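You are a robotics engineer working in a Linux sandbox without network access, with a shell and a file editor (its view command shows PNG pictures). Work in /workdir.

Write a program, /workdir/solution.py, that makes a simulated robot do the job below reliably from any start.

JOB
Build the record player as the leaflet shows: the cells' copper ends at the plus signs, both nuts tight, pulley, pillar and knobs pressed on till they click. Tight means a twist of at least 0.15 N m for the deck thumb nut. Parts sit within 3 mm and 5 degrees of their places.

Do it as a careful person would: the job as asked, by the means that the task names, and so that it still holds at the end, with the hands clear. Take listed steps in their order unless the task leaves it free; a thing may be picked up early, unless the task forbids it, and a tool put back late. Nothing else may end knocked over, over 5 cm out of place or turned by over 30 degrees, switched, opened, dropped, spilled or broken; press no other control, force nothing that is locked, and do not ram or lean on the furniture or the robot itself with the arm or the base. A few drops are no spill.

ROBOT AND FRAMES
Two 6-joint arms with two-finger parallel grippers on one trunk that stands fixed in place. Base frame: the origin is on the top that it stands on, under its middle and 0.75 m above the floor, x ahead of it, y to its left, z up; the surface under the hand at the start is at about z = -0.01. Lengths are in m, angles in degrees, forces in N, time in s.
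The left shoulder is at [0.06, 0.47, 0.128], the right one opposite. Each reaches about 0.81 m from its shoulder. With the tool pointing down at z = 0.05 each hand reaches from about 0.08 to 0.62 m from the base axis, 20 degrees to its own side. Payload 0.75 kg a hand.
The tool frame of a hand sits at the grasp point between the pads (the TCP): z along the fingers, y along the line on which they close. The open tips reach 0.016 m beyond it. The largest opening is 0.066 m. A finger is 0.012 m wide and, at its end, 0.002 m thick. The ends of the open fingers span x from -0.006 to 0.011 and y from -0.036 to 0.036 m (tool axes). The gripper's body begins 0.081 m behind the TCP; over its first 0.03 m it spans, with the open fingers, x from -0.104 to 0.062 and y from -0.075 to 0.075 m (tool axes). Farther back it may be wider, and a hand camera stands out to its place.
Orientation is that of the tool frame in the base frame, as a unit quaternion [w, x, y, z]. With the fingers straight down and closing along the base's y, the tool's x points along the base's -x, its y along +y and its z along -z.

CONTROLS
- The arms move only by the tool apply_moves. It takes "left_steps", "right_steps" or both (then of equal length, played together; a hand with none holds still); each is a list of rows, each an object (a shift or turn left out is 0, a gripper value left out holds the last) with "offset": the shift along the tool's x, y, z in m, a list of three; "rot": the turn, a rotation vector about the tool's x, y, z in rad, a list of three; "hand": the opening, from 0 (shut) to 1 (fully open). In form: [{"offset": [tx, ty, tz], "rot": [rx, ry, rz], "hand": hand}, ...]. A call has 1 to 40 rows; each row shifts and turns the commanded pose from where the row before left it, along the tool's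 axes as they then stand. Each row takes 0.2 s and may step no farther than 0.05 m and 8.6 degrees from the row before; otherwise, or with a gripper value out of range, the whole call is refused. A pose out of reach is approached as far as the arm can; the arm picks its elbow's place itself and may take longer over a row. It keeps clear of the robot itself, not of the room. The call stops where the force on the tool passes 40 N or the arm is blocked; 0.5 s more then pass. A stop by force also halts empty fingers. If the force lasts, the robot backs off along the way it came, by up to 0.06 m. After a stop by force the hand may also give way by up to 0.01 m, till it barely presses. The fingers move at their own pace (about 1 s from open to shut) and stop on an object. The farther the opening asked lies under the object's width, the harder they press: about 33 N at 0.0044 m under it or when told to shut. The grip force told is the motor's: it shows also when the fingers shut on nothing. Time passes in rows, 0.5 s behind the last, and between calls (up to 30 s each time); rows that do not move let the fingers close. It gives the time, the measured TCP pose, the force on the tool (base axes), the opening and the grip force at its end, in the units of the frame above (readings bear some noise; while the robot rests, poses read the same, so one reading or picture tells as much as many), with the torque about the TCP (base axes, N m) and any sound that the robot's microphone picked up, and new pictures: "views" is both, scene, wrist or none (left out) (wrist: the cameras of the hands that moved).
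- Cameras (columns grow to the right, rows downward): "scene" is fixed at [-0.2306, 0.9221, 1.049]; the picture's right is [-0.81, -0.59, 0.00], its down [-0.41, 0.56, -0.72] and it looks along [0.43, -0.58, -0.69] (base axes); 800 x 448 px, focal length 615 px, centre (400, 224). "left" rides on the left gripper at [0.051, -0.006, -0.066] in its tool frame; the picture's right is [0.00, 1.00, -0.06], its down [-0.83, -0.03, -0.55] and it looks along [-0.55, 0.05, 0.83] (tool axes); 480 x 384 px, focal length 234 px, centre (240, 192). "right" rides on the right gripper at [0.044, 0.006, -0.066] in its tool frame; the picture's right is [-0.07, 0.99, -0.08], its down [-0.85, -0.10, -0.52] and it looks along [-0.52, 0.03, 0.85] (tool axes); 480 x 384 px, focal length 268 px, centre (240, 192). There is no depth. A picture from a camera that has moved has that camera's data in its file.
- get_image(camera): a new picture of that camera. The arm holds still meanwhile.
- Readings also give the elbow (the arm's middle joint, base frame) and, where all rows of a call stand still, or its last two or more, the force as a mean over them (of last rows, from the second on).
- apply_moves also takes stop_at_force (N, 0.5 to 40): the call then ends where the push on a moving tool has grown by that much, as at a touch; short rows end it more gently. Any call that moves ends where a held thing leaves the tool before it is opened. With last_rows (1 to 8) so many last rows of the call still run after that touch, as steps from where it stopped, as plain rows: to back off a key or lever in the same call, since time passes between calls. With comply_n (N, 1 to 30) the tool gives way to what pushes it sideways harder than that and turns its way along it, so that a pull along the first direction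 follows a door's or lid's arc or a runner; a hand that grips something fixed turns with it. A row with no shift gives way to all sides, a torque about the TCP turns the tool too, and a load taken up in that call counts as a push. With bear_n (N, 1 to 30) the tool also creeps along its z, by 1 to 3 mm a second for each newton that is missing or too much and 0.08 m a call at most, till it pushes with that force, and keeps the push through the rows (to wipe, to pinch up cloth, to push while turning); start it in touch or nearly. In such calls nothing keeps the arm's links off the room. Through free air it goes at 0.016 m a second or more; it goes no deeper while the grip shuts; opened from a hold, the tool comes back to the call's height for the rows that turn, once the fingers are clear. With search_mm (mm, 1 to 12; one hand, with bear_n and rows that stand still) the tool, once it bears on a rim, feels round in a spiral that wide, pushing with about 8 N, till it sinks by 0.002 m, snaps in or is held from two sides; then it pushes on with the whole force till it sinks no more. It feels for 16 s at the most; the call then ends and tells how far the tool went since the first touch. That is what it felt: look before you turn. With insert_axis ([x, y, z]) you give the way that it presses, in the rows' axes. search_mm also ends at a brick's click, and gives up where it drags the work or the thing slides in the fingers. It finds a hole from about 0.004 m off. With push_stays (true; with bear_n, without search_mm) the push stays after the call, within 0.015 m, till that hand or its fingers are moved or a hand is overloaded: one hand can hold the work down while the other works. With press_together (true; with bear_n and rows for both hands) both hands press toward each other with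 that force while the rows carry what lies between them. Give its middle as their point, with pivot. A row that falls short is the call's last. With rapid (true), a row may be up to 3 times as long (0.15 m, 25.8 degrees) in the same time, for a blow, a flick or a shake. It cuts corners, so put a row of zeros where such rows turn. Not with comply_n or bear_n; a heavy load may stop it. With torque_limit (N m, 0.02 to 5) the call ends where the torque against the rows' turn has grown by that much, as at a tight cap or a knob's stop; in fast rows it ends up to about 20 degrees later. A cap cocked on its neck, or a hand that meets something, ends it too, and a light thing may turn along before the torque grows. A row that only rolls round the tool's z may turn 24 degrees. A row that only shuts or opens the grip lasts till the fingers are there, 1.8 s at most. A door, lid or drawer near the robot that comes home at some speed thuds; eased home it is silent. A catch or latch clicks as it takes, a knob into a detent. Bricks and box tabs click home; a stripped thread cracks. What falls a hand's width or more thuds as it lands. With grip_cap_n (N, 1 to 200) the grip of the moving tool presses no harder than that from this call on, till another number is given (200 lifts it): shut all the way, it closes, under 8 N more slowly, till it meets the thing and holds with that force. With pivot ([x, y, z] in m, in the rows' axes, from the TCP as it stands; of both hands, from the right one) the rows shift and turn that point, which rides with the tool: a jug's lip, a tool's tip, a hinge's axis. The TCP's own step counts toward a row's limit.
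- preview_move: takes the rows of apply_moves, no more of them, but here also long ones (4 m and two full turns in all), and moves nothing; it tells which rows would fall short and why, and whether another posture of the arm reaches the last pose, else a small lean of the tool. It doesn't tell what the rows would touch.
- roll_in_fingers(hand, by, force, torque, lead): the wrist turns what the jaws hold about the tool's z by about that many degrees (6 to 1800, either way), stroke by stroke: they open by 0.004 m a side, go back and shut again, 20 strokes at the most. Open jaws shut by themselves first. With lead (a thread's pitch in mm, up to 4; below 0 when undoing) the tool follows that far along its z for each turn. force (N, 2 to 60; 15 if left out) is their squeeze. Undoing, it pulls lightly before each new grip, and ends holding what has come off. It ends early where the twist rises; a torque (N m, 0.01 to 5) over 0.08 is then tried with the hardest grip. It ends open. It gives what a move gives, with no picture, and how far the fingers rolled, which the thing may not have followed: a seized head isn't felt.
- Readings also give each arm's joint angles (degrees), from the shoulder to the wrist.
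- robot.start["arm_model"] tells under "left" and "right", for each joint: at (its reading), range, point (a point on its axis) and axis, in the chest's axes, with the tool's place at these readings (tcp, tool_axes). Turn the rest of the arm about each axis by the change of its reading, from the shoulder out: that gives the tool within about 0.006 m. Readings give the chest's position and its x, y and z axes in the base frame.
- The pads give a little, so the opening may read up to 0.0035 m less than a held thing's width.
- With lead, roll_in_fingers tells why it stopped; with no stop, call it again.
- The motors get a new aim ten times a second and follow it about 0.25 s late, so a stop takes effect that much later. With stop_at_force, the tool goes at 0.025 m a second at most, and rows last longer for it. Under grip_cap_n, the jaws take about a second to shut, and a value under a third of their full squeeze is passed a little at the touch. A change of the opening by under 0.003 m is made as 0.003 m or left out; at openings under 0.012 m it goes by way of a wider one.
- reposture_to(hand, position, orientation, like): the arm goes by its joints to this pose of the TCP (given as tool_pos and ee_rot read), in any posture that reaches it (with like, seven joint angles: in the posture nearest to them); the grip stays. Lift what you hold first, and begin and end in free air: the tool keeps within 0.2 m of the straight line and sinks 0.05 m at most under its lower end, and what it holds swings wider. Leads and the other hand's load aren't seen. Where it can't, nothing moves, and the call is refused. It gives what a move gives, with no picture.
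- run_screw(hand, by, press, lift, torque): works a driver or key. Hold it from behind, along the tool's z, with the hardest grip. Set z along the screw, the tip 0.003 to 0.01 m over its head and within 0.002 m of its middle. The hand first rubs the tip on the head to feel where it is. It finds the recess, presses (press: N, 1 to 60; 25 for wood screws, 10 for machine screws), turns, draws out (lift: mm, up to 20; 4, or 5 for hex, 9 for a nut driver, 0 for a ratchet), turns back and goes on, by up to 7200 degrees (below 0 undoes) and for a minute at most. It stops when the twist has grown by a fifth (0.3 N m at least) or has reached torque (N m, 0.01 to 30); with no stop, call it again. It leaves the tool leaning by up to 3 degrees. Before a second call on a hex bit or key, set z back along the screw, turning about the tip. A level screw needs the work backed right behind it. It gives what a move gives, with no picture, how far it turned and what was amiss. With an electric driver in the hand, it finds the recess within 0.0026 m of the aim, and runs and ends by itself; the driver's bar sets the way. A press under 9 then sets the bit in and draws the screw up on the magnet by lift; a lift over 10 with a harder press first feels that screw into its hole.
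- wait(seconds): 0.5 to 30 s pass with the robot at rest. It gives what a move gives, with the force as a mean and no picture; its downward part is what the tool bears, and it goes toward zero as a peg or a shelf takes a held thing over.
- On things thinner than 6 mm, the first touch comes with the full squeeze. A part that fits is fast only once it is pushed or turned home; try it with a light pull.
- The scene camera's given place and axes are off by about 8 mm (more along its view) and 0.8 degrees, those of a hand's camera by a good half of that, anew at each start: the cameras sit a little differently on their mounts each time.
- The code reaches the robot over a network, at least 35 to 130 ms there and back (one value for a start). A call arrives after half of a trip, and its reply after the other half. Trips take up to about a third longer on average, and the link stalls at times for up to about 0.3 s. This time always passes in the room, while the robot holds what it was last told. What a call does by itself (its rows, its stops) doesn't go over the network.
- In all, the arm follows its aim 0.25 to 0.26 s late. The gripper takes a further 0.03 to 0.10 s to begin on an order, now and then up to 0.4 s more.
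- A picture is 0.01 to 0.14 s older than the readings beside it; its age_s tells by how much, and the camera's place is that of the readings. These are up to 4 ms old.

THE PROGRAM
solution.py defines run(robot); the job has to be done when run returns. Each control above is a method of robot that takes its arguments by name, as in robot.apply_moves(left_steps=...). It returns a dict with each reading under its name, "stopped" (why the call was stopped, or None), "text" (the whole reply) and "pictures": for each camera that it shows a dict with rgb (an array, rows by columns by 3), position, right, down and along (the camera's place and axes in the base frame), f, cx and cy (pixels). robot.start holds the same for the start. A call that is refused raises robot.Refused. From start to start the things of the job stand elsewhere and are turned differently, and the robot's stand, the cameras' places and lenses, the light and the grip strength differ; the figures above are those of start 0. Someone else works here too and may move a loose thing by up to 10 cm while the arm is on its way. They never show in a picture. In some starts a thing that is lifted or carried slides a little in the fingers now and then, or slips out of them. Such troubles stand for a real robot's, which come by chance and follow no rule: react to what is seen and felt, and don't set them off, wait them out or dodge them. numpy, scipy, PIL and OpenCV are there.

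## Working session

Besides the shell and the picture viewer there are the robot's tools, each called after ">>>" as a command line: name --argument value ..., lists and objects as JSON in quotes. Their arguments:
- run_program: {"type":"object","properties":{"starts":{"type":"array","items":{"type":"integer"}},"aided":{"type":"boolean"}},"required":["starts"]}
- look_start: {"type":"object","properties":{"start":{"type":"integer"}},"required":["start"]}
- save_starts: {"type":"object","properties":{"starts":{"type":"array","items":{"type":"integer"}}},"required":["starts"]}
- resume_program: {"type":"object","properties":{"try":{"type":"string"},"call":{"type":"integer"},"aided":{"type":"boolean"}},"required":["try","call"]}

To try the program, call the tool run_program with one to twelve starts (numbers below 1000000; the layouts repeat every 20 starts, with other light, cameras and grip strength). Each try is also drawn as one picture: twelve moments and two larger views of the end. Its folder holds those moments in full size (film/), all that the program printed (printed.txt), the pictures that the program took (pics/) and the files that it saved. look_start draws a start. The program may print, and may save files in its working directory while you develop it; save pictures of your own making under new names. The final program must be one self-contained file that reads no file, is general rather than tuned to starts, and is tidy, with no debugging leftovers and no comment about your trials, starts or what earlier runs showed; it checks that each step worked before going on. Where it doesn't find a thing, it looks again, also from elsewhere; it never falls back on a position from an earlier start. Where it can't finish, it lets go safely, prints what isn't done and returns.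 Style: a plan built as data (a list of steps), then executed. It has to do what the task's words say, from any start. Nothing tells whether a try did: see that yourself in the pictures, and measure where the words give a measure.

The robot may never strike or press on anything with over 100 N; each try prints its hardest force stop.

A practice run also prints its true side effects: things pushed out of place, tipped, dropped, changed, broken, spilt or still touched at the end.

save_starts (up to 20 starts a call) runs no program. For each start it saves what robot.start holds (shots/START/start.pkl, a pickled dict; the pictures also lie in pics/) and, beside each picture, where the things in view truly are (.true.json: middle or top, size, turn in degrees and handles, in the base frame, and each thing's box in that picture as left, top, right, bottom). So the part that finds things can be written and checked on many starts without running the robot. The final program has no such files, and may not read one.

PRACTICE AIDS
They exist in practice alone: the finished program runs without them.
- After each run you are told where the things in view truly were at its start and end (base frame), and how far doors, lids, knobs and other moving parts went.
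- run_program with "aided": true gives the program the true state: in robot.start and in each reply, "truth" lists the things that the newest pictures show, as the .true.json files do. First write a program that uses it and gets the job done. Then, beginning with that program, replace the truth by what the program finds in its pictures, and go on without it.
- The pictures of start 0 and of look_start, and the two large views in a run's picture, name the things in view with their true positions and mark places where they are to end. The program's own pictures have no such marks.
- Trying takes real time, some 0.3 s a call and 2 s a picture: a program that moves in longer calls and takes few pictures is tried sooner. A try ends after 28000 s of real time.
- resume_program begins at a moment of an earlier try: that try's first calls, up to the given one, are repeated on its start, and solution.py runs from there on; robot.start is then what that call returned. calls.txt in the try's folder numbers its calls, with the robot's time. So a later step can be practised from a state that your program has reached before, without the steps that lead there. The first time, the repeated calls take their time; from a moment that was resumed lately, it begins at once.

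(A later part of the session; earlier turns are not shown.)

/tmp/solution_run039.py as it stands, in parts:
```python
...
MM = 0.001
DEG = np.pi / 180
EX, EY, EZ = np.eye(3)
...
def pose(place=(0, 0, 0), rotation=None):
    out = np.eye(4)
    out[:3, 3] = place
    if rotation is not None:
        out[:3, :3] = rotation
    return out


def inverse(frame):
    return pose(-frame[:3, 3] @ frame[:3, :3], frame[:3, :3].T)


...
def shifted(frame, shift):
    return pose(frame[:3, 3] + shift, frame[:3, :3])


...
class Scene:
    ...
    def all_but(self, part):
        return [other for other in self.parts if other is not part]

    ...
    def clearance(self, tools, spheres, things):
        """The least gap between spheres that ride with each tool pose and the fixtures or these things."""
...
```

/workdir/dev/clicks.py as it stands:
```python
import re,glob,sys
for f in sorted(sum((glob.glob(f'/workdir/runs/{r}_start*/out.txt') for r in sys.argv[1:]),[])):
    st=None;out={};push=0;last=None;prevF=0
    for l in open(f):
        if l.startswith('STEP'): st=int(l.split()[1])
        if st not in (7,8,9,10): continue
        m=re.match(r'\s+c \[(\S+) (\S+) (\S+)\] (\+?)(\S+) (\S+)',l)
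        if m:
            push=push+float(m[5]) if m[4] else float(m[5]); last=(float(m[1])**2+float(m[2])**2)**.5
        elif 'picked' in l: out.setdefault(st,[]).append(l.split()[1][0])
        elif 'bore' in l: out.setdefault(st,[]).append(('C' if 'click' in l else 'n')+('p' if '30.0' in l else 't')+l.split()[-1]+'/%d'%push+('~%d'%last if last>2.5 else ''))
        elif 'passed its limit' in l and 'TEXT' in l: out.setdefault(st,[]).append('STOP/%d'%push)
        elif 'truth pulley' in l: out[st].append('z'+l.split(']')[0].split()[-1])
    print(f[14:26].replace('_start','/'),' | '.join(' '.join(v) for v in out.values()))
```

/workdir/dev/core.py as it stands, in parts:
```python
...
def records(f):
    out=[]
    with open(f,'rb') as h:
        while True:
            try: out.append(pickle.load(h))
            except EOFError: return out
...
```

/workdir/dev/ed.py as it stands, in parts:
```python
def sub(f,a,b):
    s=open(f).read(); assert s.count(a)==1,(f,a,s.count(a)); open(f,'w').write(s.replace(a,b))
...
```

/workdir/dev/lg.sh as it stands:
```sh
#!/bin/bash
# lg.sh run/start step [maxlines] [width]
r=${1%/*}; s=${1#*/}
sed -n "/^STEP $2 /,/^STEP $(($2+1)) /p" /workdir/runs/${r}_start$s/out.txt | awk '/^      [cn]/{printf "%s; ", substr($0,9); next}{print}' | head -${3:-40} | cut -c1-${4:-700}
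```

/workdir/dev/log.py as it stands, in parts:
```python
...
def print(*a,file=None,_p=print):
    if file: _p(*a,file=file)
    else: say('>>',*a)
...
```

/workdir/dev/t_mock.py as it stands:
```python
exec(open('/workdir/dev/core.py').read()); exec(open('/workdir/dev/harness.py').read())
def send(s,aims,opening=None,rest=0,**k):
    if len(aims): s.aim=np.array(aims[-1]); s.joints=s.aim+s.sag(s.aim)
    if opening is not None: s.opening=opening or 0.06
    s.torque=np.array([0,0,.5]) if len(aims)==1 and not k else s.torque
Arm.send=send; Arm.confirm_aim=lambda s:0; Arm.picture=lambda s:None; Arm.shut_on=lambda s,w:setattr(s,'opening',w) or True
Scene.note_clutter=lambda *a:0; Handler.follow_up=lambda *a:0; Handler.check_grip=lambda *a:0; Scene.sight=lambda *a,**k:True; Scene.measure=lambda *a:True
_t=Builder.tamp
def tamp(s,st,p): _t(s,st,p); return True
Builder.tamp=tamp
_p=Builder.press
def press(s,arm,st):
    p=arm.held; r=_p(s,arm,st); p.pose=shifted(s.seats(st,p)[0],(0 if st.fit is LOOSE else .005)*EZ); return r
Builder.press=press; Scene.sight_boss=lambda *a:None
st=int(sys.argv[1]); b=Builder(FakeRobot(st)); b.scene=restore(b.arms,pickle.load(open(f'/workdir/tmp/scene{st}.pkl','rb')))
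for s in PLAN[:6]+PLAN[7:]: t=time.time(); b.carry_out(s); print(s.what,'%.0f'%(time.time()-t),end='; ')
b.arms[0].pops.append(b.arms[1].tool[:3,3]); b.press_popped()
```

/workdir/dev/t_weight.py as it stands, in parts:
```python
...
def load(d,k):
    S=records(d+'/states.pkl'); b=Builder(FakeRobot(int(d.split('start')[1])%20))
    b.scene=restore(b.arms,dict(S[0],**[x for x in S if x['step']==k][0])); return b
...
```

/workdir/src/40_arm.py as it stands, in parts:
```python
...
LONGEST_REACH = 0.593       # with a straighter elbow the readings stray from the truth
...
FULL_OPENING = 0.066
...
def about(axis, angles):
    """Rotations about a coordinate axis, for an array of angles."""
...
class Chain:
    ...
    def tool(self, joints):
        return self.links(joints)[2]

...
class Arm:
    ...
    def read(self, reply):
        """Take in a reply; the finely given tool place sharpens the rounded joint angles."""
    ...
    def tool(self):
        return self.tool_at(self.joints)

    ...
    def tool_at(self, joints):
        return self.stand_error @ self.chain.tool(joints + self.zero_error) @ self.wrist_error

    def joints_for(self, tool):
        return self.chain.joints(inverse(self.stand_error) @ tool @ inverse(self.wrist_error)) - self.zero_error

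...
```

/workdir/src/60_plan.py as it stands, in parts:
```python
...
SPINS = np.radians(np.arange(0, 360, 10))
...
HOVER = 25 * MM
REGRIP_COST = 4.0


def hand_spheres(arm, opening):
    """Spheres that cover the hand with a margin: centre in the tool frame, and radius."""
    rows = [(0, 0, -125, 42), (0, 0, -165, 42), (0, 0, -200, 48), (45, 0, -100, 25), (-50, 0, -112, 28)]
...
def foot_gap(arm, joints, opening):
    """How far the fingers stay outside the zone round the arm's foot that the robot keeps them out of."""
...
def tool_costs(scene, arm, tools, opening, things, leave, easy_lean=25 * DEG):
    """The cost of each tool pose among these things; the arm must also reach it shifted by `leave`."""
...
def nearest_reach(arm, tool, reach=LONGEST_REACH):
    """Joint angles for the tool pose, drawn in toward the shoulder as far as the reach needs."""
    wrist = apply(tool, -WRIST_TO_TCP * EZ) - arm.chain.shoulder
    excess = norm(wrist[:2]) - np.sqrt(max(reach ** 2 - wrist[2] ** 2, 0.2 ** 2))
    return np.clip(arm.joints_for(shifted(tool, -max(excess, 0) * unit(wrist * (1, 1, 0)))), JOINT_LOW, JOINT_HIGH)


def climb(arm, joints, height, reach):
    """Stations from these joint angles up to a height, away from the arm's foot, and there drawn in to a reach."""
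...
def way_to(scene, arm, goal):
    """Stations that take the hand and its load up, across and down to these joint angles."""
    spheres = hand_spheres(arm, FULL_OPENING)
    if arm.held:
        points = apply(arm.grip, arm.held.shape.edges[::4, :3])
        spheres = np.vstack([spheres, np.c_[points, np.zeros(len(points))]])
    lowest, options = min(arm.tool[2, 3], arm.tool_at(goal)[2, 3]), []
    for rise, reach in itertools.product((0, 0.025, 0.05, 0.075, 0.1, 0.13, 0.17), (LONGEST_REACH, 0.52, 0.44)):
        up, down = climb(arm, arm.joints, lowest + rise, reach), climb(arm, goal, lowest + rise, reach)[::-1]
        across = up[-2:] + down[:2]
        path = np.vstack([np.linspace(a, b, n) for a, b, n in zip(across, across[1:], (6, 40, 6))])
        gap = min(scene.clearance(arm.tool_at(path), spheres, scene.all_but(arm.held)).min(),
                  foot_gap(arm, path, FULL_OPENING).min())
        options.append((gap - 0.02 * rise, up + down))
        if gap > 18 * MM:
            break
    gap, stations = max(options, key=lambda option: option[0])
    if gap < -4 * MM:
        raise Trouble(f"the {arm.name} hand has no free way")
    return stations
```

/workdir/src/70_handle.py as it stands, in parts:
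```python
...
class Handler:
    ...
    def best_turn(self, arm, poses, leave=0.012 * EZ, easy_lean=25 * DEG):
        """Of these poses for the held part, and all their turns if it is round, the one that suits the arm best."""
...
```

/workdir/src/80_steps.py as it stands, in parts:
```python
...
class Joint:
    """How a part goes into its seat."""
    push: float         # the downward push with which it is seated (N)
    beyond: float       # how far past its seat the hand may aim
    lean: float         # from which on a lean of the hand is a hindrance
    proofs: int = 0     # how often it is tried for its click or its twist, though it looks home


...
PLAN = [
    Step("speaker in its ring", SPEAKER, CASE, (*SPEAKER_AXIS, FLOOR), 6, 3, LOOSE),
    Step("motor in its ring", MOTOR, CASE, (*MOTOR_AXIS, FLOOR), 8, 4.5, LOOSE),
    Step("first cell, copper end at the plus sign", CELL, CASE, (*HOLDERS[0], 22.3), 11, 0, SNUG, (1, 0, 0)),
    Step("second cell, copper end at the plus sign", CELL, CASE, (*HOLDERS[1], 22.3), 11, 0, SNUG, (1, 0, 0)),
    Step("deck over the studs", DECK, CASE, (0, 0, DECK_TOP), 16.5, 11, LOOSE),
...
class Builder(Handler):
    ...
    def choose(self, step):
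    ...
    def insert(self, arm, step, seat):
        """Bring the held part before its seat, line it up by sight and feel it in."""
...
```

```bash
cd /workdir && python3 dev/brief.py 041 | cut -c1-260 | head -120; python3 dev/clicks.py 041; grep -h "^>>" runs/041_*/out.txt | grep -v Done | sort | uniq -c | cut -c1-200
```

```text
[108] 5:T.02,T.07,T.28,T.27 | 6:T.03,T.05,T.26,T.30 | 13:END 1110 t 1845.9 cpu 283
[131] 5:T.04,T.05,T.04,T.08,T.08,T.26,T.33 | 6:p3,T.05,T.04,T.05,T.04,T.27,T.29 | 13:p4 | 14:FAIL counterweight 0.00#163,seek True [-10.8 66.1 0.2]#167,put | 13:END 1412 t 2114.6 cpu 271
[137] 3:cell 0.78 mv3 t109#61 | 5:T.04,T.26,T.29 | 6:T.05,T.26,T.30 | 8:noclick | 13:END 1048 t 1820.5 cpu 263
[139] 5:T.04,T.03,T.03,T.04,T.06,T.27,T.27 | 6:T.06,T.08,T.27,T.26 | 7:pill 0.35 mv1 t83#122,put,pill 0.32 mv1 t90#138,pickr45 | 12:the held thing left the tool,!stopped in row 5 (right hand): the held thing left the tool; the comma,!the platter is not where i
[140] 5:p6,T.06,T.04,T.26,T.26 | 6:NOTIN,p4,T.05,T.06,T.08,T.04,T.26,T.27 | 7:pill 0.31 mv1 t90#127,pickr38,put,pill 0.48 mv6 t90#139,!the fingers missed the pillar,put,pickl45 | 8:p3,noclick | 11:pickl37 | 12:pickr36 | 13:put,pickl37 | 14:p3 | 13:END 1545 t 2
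[146] 5:T.06,T.07,T.29 | 6:nut 0.62 mv1 t34#97,!the nut is not where it was,FAIL nut 0.00#114,seek True [65.5 59.0 -0.4]#118,T.04,T.06,T.08,T.26 | 8:p3 | 13:END 1154 t 1923.9 cpu 290
[147] 3:FAIL cell 0.00#61,seek True [-83.4 50.1 0.7]#65 | 5:T.04,T.04,T.06,T.27,T.31 | 6:T.06,T.08,T.08,T.26,T.28 | 12:pickr37 | 13:END 1242 t 1939.9 cpu 296
[158] 0:spea 0.57 mv0 t57#37,put | 2:cell 0.76 mv0 t72#59 | 3:put | 4:pickl45 | 5:T.06,T.07,T.07,T.30,T.31 | 6:p3,T.04,T.27 | 8:p4 | 9:put,knob 0.60 mv5 t90#170,pickr45 | 10:put | 14:put | 13:END 1361 t 2496.5 cpu 410
[163] 5:T.04,T.07,T.30,T.30 | 6:T.03,T.05,T.26,T.26 | 14:pickl45,put | 13:END 1145 t 1792.3 cpu 278
[183] 3:the held thing left the tool,!stopped in row 7 (left hand): the held thing left the tool; the comman,FAIL cell 0.05#66,seek True [-27.3 11.1 -1.5]#70,pickl8 | 5:T.05,T.08,T.07,T.29,T.29 | 6:T.04,T.27,T.29 | 14:pickl45,put,!the left hand has no free way
041/108 r Cp13/12 | r Cp18/18 | r Cp20/20 | r Cp23/28
041/131 r Cp14/21 | r Cp15/20 | r Cp24/27 | r Cp12/9
041/137 r Cp20/18 | r np19/27~3 | r Cp18/31 | r Cp13/13
041/139 r r Cp18/22 | r Cp14/17 | r Cp20/19 | r Cp17/18
041/140 r l l Cp16/17 | l np21/28 | r Cp17/23 | r Cp17/26
041/146 r Cp28/48 | r Cp21/24 | r Cp23/25 | r Cp19/21
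041/147 r Cp18/40 | r Cp17/31 | r Cp25/33 | r Cp17/17
041/158 r Cp13/14 | r Cp17/19 | r r Cp17/21 | r l Cp22/44
041/163 r Cp16/32 | r Cp19/28 | r Cp21/21 | r Cp18/21
041/183 r Cp18/25 | r Cp22/28 | r Cp18/20 | r Cp19/21
      1 >> counterweight on the tone arm: the left hand has no free way; looking again
      1 >> pillar pressed in: the fingers missed the pillar; looking again
      1 >> platter on its boss: stopped in row 5 (right hand): the held thing left the tool; the commanded pose is now the measured one; looking again
      1 >> platter on its boss: the platter is not where it was; looking again
      1 >> second cell, copper end at the plus sign: stopped in row 7 (left hand): the held thing left the tool; the commanded pose is now the measured one; looking again
      1 >> second nut tight: the nut is not where it was; looking again
```

View /workdir/runs/041_start163/film.png

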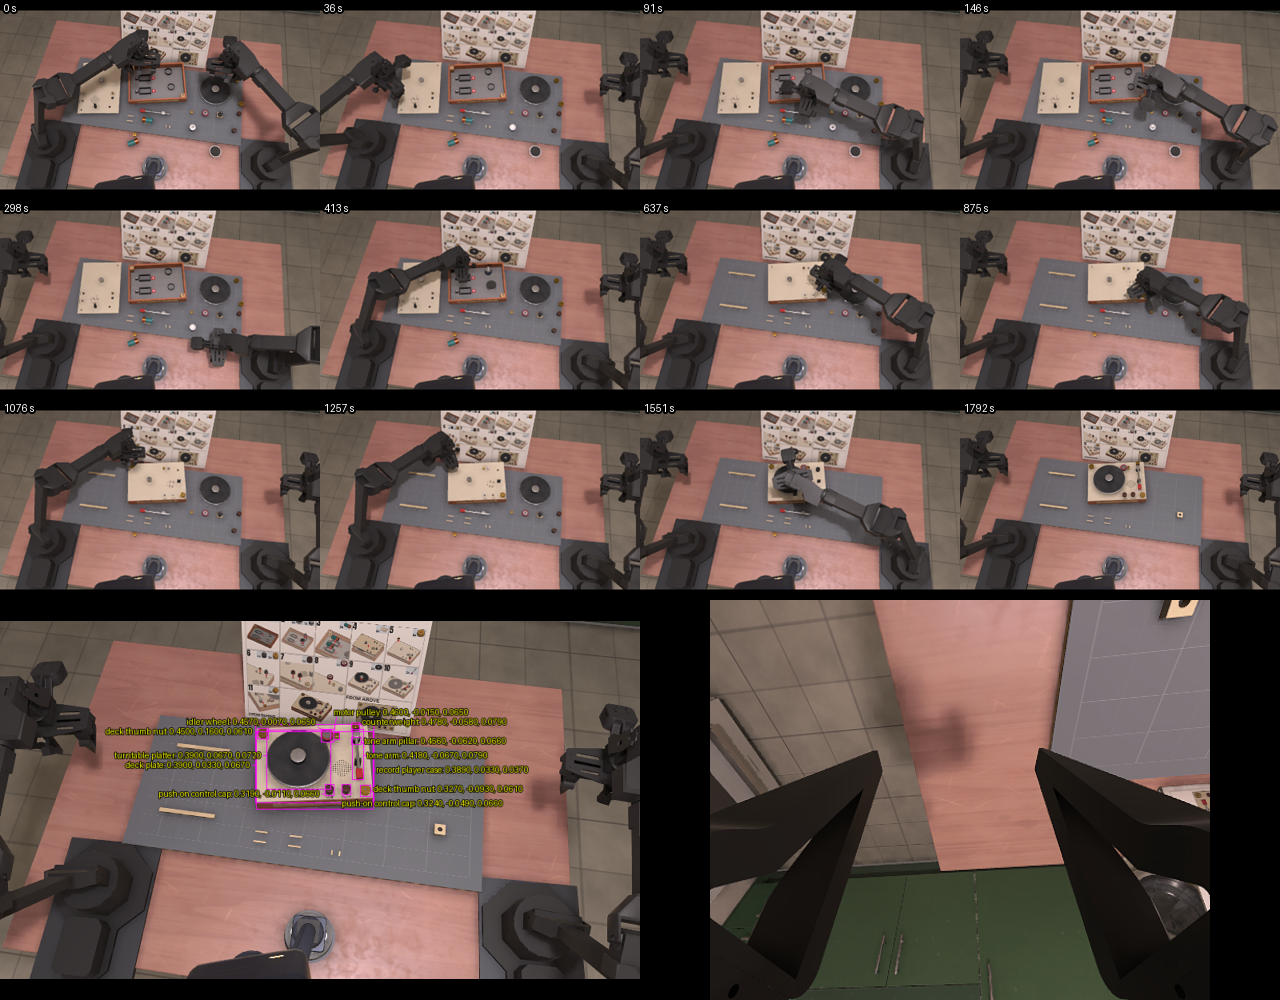

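```bash
cd /workdir && cp -r src /tmp/src_run041 && for d in runs/041_*; do echo -n "$d snaps $(grep -c 'heard.*snap' $d/out.txt) pops $(grep -c 'heard.*pop' $d/out.txt) thuds $(grep -c 'heard.*thud' $d/out.txt) done $(grep -c '>> Done' $d/out.txt); "; echo; done; bash dev/lg.sh 041/183 14 60 200; bash dev/lg.sh 041/140 7 60 200; bash dev/lg.sh 041/137 8 60 400 | tail -8;  bash dev/lg.sh 041/140 8 60 400 | tail -8; bash dev/lg.sh 041/139 7 60 150
```

```text
runs/041_start108 snaps 4 pops 0 thuds 0 done 15; 
runs/041_start131 snaps 4 pops 0 thuds 0 done 15; 
runs/041_start137 snaps 4 pops 0 thuds 0 done 15; 
runs/041_start139 snaps 4 pops 0 thuds 0 done 15; 
runs/041_start140 snaps 4 pops 0 thuds 0 done 15; 
runs/041_start146 snaps 4 pops 0 thuds 0 done 15; 
runs/041_start147 snaps 4 pops 0 thuds 0 done 15; 
runs/041_start158 snaps 4 pops 0 thuds 0 done 15; 
runs/041_start163 snaps 4 pops 0 thuds 0 done 15; 
runs/041_start183 snaps 4 pops 0 thuds 0 done 15; 
STEP 14 counterweight on the tone arm call 1079 t 1727.4 real 3483
  measure counterweight  0.71 moved [-0.4 -0.5 0.3] tilt 0 pic 174
    follow [0.3 0.5 -0.2] 0.18 pic 179
  picked left lean 45 off [-0.1 0.1 -0.6] w 16.0/17.2 33N
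  put down at [237.2 9.7 15.0] tilt 90
>> counterweight on the tone arm: the left hand has no free way; looking again
  put down at [138.8 106.5 -4.8] tilt 0
    grip moved [-0.1 -0.0 -0.1] [0.0 -0.0 0.0] pic 180
[-0.2 0.7 -2.8] 0 2; [0.0 -0.1 -3.4] 0 5; [0.1 -0.3 -3.6] +2 4; [0.1 -0.4 -3.6] +2 11; [0.5 0.1 -3.6] 0 0;   measure deck  0.57 moved [0.2 -0.1 0.7] tilt 0 pic 182
  measure counterweight  0.75 moved [0.6 1.0 0.1] tilt 0 pic 184
    follow [-0.8 0.4 -0.1] 0.23 pic 197
  picked left lean 45 off [-0.3 0.0 -0.6] w 14.8/17.2 33N
  put down at [249.2 -33.7 15.0] tilt 90
    grip moved [0.1 0.0 0.2] [0.0 0.2 0.0] pic 198
[-0.2 0.0 -3.9] 0 2; [-0.4 -0.6 -4.8] 0 4; [-0.1 -1.1 -4.8] 0 5; [-0.1 -1.2 -4.9] +2 7; [-0.0 -1.3 -5.0] +2 8; [-0.0 -1.5 -5.0] 0 2;   measure counterweight  0.74 moved [0.2 0.3 -0.3] tilt 90 pic 200
    follow [-0.5 -0.2 0.2] 0.19 pic 201
  picked right lean 14 off [-0.1 -0.0 0.0] w 14.8/17.2 33N
    grip moved [0.6 -0.1 2.1] [-0.0 0.5 -0.1] pic 202
    sight deck 0.77 [-0.4 0.4 0.6]
    sight tone arm 0.45 [-0.0 -0.3 -0.0]
    grip moved [0.1 -0.0 -0.2] [0.0 0.6 0.0] pic 203
    sight deck 0.70 [-0.4 0.4 0.3]
    sight tone arm 0.52 [0.3 -0.3 0.0]
[8.7 2.0 -0.9] 0 2; [6.8 -0.8 0.4] 0 -0; [5.6 -0.2 0.3] 0 -1; [3.6 -0.9 0.4] 0 -0; [1.6 -0.6 0.5] 0 -1; [-0.3 0.2 0.9] 0 0; [-0.5 -0.4 1.0] 0 -0; [2.4 0.6 -1.0] 0 -2; [4.5 0.7 -2.0] 0 -1; [8.5 0.8 -1.
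[-11.6 -2.8 -1.8] 4 1; [-15.3 -3.5 -2.2] 4 1; [-16.9 -3.8 -1.9] 4 0; [-16.9 -3.7 -2.3] 0 -2; STEP 13 tone arm on the pillar and in its rest call 1235 t 2068.7 real 3934
    sight deck 0.80 [1.0 -0.6 -1.2]
  measure tone arm  0.56 moved [0.4 0.2 -1.2] tilt 1 pic 205
  rise 0.1
    sight deck 0.74 [-0.3 0.2 -0.1]
  measure counterweight  0.70 moved [0.4 0.6 -0.5] tilt 91 pic 207
  rise 0.3
>> Done: counterweight on the tone arm
END 1244 t 2094.0 cpu 322
STEP 7 pillar pressed in call 1092 t 1536.0 real 3420
  measure pillar  0.31 moved [-0.2 0.6 -0.0] tilt 90 pic 127
    follow [0.0 -0.8 0.2] 0.61 pic 136
  picked right lean 38 off [0.6 0.0 -0.6] w 19.8/21.3 30N
  put down at [267.2 -20.5 12.2] tilt 90
    grip moved [-0.6 -0.2 0.1] [0.1 -0.4 0.2] pic 137
[-0.2 0.6 -3.4] 0 2; [-0.2 0.7 -3.4] 0 4; [-0.1 0.7 -3.4] +2 6; [-0.2 0.7 -3.5] +2 9; [-0.1 1.0 -3.4] 0 1;   measure pillar  0.48 moved [3.7 5.7 -0.4] tilt 90 pic 139
    follow [0.1 -0.6 0.1] 0.40 pic 140
>> pillar pressed in: the fingers missed the pillar; looking again
  measure deck  0.80 moved [0.5 1.0 0.0] tilt 0 pic 142
  measure pillar  0.39 moved [2.9 4.0 0.5] tilt 90 pic 144
    follow [0.1 0.2 0.0] 0.27 pic 149
  picked left lean 0 off [0.7 0.0 -0.3] w 19.8/21.3 30N
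  put down at [243.7 61.8 12.2] tilt 90
    grip moved [-0.0 0.0 -0.0] [-0.0 -0.6 -0.0] pic 150
[-0.0 0.1 -3.6] 0 2; [0.0 -0.0 -3.9] 0 10; [0.0 -0.1 -3.9] 0 6;   measure pillar  0.38 moved [-0.3 0.1 0.4] tilt 90 pic 152
    follow [-0.1 -0.5 -0.0] 0.28 pic 153
  picked left lean 45 off [0.2 -0.0 -0.3] w 19.8/21.3 30N
    grip moved [-0.6 -0.1 0.3] [-0.2 -0.3 0.2] pic 154
    sight deck 0.64 [-0.5 -0.5 -0.1]
    grip moved [0.0 0.1 -0.1] [0.1 -0.2 -0.1] pic 155
    sight deck 0.59 [-0.0 -0.8 -0.1]
[0.6 0.3 2.3] 0 -0; [1.0 0.2 2.4] 0 2; [0.2 0.4 -1.8] 0 4; [-0.7 0.2 -3.3] 0 -1;   IN pecks 1 at [-0.7 0.2 -3.3] lean 45
[-0.5 0.3 -5.9] 0 1; [-0.4 0.3 -7.3] 0 0; [-0.0 -0.0 -7.9] 0 1; [-0.1 -0.1 -8.7] +2 3; [0.1 -0.3 -8.6] 0 4; [0.1 -0.4 -8.8] +4 6; [0.1 -0.4 -9.0] +6 10;    TEXT heard: snap
[-0.0 -0.3 -10.0] +7 16;   bore 30.0 click went 6.7 left 3.7 F 16
[-0.1 -0.2 -9.9] 0 4; >> Done: pillar pressed in
STEP 8 pulley pressed on call 1205 t 1805.3 real 3817
[-1.6 -1.3 -6.7] 0 3; [-1.0 -0.6 -7.5] +3 6; [-1.4 -0.8 -7.4] +6 9; [-1.3 -0.9 -7.3] +7 12; [-1.8 -1.2 -9.1] +7 18; [-1.7 -1.1 -9.1] 20 19; [-2.6 -1.6 -14.5] +7 19;   bore 30.0  went 7.9 left -1.7 F 19
[-2.1 -1.1 -14.6] 0 6;     sight deck 0.79 [0.2 -0.3 -0.2]
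  measure pulley  0.79 moved [1.8 1.6 6.8] tilt 0 pic 136
  rise 1.4
    follow [-0.0 0.1 0.1] 0.18 pic 137
[0.4 0.1 -2.8] 0 1; [0.7 0.2 -2.7] 0 -0; [1.0 0.4 -3.0] +2 1; [1.1 0.4 -3.3] +2 4; [0.9 0.1 -3.4] +4 6; [0.9 0.1 -3.5] +6 13; [0.6 0.3 -3.7] +7 19;    TEXT heard: snap
[0.0 0.0 -4.6] +7 19; >> Done: pulley pressed on
STEP 9 first knob pressed on call 844 t 1459.2 real 2781
[0.7 -1.9 -7.2] 0 10; [0.4 -1.5 -7.6] +7 13; [0.0 -0.8 -7.9] +7 14; [-0.1 -0.5 -8.1] +7 18; [-1.2 0.5 -14.0] +7 21;   bore 30.0  went 7.3 left -1.3 F 21
[-0.4 0.9 -13.3] 0 2;     sight deck 0.77 [0.2 0.0 -0.2]
  measure pulley  0.89 moved [0.8 -0.7 7.5] tilt 0 pic 162
  rise 2.4
    follow [0.4 -0.7 -0.1] 0.25 pic 163
[1.2 0.1 2.2] 0 0; [0.5 0.7 -0.1] +2 0; [0.8 -0.6 -1.8] 0 7; [1.2 -1.3 -1.1] 0 3; [2.2 -2.0 -1.6] +3 6; [1.6 -1.5 -2.0] +6 7; [1.6 -1.7 -2.4] +7 16; [1.1 -0.8 -3.2] +7 16; [0.9 -0.8 -3.5] +7 20;    TEXT heard: snap
[0.8 -1.1 -3.8] +7 27; >> Done: pulley pressed on
STEP 9 first knob pressed on call 1278 t 1918.0 real 4025
STEP 7 pillar pressed in call 980 t 1381.6 real 2971
  measure pillar  0.35 moved [-0.8 1.0 -0.1] tilt 83 pic 122
    follow [-0.5 0.6 0.1] 0.17 pic 135
  picked right lean 3 off [0.1 -0.0 -0.8] w 20.1/21.7 33N
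  put down at [252.9 -113.1 16.2] tilt 90
    grip moved [0.0 -0.2 -0.0] [-0.0 0.0 -0.2] pic 136
[0.2 -0.0 -3.1] 0 4; [0.4 0.0 -3.1] 0 8; [0.3 0.0 -3.1] 0 2;   measure pillar  0.32 moved [-0.6 0.4 -0.4] tilt 90 pic 138
    follow [-0.4 0.1 -0.1] 0.29 pic 139
  picked right lean 45 off [0.1 -0.0 -0.2] w 20.1/21.7 33N
    grip moved [0.0 -0.1 0.1] [-0.0 0.1 0.0] pic 140
    sight deck 0.71 [0.3 0.3 0.4]
    grip moved [-0.0 -0.2 -0.0] [-0.1 0.0 0.1] pic 141
    sight deck 0.61 [-0.3 0.1 -0.1]
[-0.5 0.5 0.1] 0 -1; [0.4 -0.3 3.6] 0 -4; [-0.7 -0.1 -0.1] 0 2; [-0.2 0.5 -2.9] 0 3; [-0.9 0.7 -5.3] 0 3;   IN pecks 1 at [-0.9 0.7 -5.3] lean 45
[-0.9 0.8 -8.0] 0 2; [-0.6 0.8 -8.7] 0 2; [-0.8 0.8 -8.8] +2 6; [-0.6 0.8 -9.0] +6 10; [-0.5 1.0 -9.1] +7 16;    TEXT heard: snap
[-0.6 0.9 -10.2] +7 18;   bore 30.0 click went 4.9 left 3.6 F 18
[-0.6 1.0 -10.2] 0 4; >> Done: pillar pressed in
STEP 8 pulley pressed on call 1053 t 1557.4 real 3239
```

```bash
cd /workdir && cat > /tmp/t_way.py <<'E'
__name__='x'
exec(open('/workdir/dev/t_weight.py').read())
d='/workdir/runs/041_start183'; b=load(d,14); sc=b.scene; step=PLAN[14]; part=b.choose(step); arm=b.arms[0]
R=records(d+'/views.pkl'); r=R[180]; part.pose=[p for n,p in r['parts'] if n=='counterweight'][0]
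arm.held,arm.hold,arm.grip,arm.opening=part,part.kind.holds[0],r['grip'],.016
arm.joints=arm.joints_for(part.pose@inverse(arm.grip)); print(np.degrees(arm.joints))
spheres=hand_spheres(arm,FULL_OPENING)
for yaw in SPINS[::4]:
    rot=about(2,yaw)@about(1,90*DEG); w=pose((.2372,.0097,.015),rot)
    try: w=b.best_turn(arm,[w])
    except Trouble: continue
    goal=nearest_reach(arm,shifted(w@inverse(arm.grip),HOVER*EZ)); lowest=min(arm.tool[2,3],arm.tool_at(goal)[2,3]); out=[]
    for reach in (LONGEST_REACH,.52,.44,.36,.28):
        g=[]
        for rise in (0, 0.025, 0.05, 0.075, 0.1, 0.13, 0.17):
            up, down = climb(arm, arm.joints, lowest + rise, reach), climb(arm, goal, lowest + rise, reach)[::-1]
            across = up[-2:] + down[:2]
            path = np.vstack([np.linspace(a, b_, n) for a, b_, n in zip(across, across[1:], (6, 40, 6))])
            g.append(min(sc.clearance(arm.tool_at(path), spheres, sc.all_but(arm.held)).min(),foot_gap(arm, path, FULL_OPENING).min()))
        out.append(max(g)/MM)
    print('%.0f'%(yaw/DEG),np.degrees(goal).round(),np.round(out,1),'ends',(sc.clearance(arm.tool_at(np.array([up[-2],down[1]])),spheres,sc.all_but(part)).min(1)/MM).round(1), '%.1f'%tool_costs(sc,arm,(w@inverse(arm.grip))[None],.026,sc.all_but(part),.012*EZ)[0])
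E
python3 /tmp/t_way.py
```

```text
[-102.35   17.01  128.15   66.42   50.48   50.25]
80 [-60.  15. 120. -80.  21. 119.] [15.5 15.5 15.5 16.8 15. ] ends [31.1 42.4] 7.6
120 [-78.  15. 121.  86.  20. -87.] [-3.5 -3.5 -3.5 14.3 18.3] ends [31.1 46.7] 7.4
160 [ -87.   24.  105.   62.   49. -105.] [-21.5 -21.5 -17.8  17.5  18.5] ends [31.1 33.8] 4.1
200 [ -86.   47.   63.   43.   95. -105.] [-37.9 -23.   -0.3  16.9  18.7] ends [31.1 45.9] 4.3
240 [ -85.   56.   46.   41.  108. -149.] [-43.6 -18.5   1.2  14.   25.1] ends [31.1 45.9] 8.5
```

```bash
cd /workdir && python3 - <<'E'
import sys; sys.path.insert(0,'/workdir/dev')
from ed import *
P='/workdir/src/60_plan.py'
sub(P,'''REGRIP_COST = 4.0
''','''REGRIP_COST = 4.0
# Ways across, the most direct first: how far the hand climbs, and to what reach it is drawn in.
DETOURS = (*itertools.product((0, 0.025, 0.05, 0.075, 0.1, 0.13, 0.17), (LONGEST_REACH, 0.52, 0.44)),
           (0.075, 0.36), (0.13, 0.36))
''')
sub(P,'for rise, reach in itertools.product((0, 0.025, 0.05, 0.075, 0.1, 0.13, 0.17), (LONGEST_REACH, 0.52, 0.44)):','for rise, reach in DETOURS:')
sub('/workdir/src/80_steps.py','# from which on a lean of the hand is a hindrance','# how far the hand may lean before that hinders the work')
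E
cat >> /tmp/t_way.py <<'E'
    print('   stations',len(way_to(sc,arm,goal)))
E
python3 /tmp/t_way.py; python3 dev/t_mock.py 4; echo; bash dev/build.sh; python3 - <<'E'
import ast,re,collections
s=open('/workdir/solution.py').read(); t=ast.parse(s)
print(len(s.splitlines()),'lines; longest',max(map(len,s.splitlines())))
words=collections.Counter(re.findall(r'[A-Za-z_]\w*',s))
names={n.name for n in ast.walk(t) if isinstance(n,(ast.FunctionDef,ast.ClassDef))}|{n.id for n in ast.walk(t) if isinstance(n,ast.Name) and isinstance(n.ctx,ast.Store)}|{n.attr for n in ast.walk(t) if isinstance(n,ast.Attribute) and isinstance(n.ctx,ast.Store)}
print('once:',[n for n in names if words[n]<2])
for f in ast.walk(t):
    if isinstance(f,ast.FunctionDef):
        st={n.id for n in ast.walk(f) if isinstance(n,ast.Name) and isinstance(n.ctx,ast.Store)}|{a.arg for a in f.args.args}
        ld={n.id for n in ast.walk(f) if isinstance(n,ast.Name) and isinstance(n.ctx,ast.Load)}
        if st-ld-{'_','self'}: print(f.name,st-ld-{'_','self'})
print([l for l in s.splitlines() if re.search(r'\bopen\(|truth|pickle|trial|debug|TODO',l)])
print([l.strip() for l in s.splitlines() if 'print(' in l])
E
```

```text
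[-102.35   17.01  128.15   66.42   50.48   50.25]
80 [-60.  15. 120. -80.  21. 119.] [15.5 15.5 15.5 16.8 15. ] ends [31.1 42.4] 7.6
   stations 19
120 [-78.  15. 121.  86.  20. -87.] [-3.5 -3.5 -3.5 14.3 18.3] ends [31.1 46.7] 7.4
   stations 19
160 [ -87.   24.  105.   62.   49. -105.] [-21.5 -21.5 -17.8  17.5  18.5] ends [31.1 33.8] 4.1
   stations 19
200 [ -86.   47.   63.   43.   95. -105.] [-37.9 -23.   -0.3  16.9  18.7] ends [31.1 45.9] 4.3
   stations 19
240 [ -85.   56.   46.   41.  108. -149.] [-43.6 -18.5   1.2  14.   25.1] ends [31.1 45.9] 8.5
   stations 19
speaker in its ring 1; motor in its ring 1; first cell, copper end at the plus sign 1; second cell, copper end at the plus sign 1; deck over the studs 1; first nut tight 2; pillar pressed in 1; pulley pressed on 1; first knob pressed on 1; second knob pressed on 2; idler on its pin 1; platter on its boss 1; tone arm on the pillar and in its rest 1; counterweight on the tone arm 1; 
2449 lines; longest 120
once: []
['LONGEST_REACH = 0.593       # with a straighter elbow the readings stray from the truth']
['print(f"Surveying: {trouble}; looking again")', 'print(f"The {part.kind.name} looks home, but was not heard or felt to be fast.")', 'print(f"{step.what}: {trouble}; looking again")', 'print(f"The {part.kind.name} was heard to pop loose, but not to click again.")', 'print("Done:", left.pop(0).what)', 'print(f"Gave up: {trouble}. Not done:", "; ".join(step.what for step in left))']
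```

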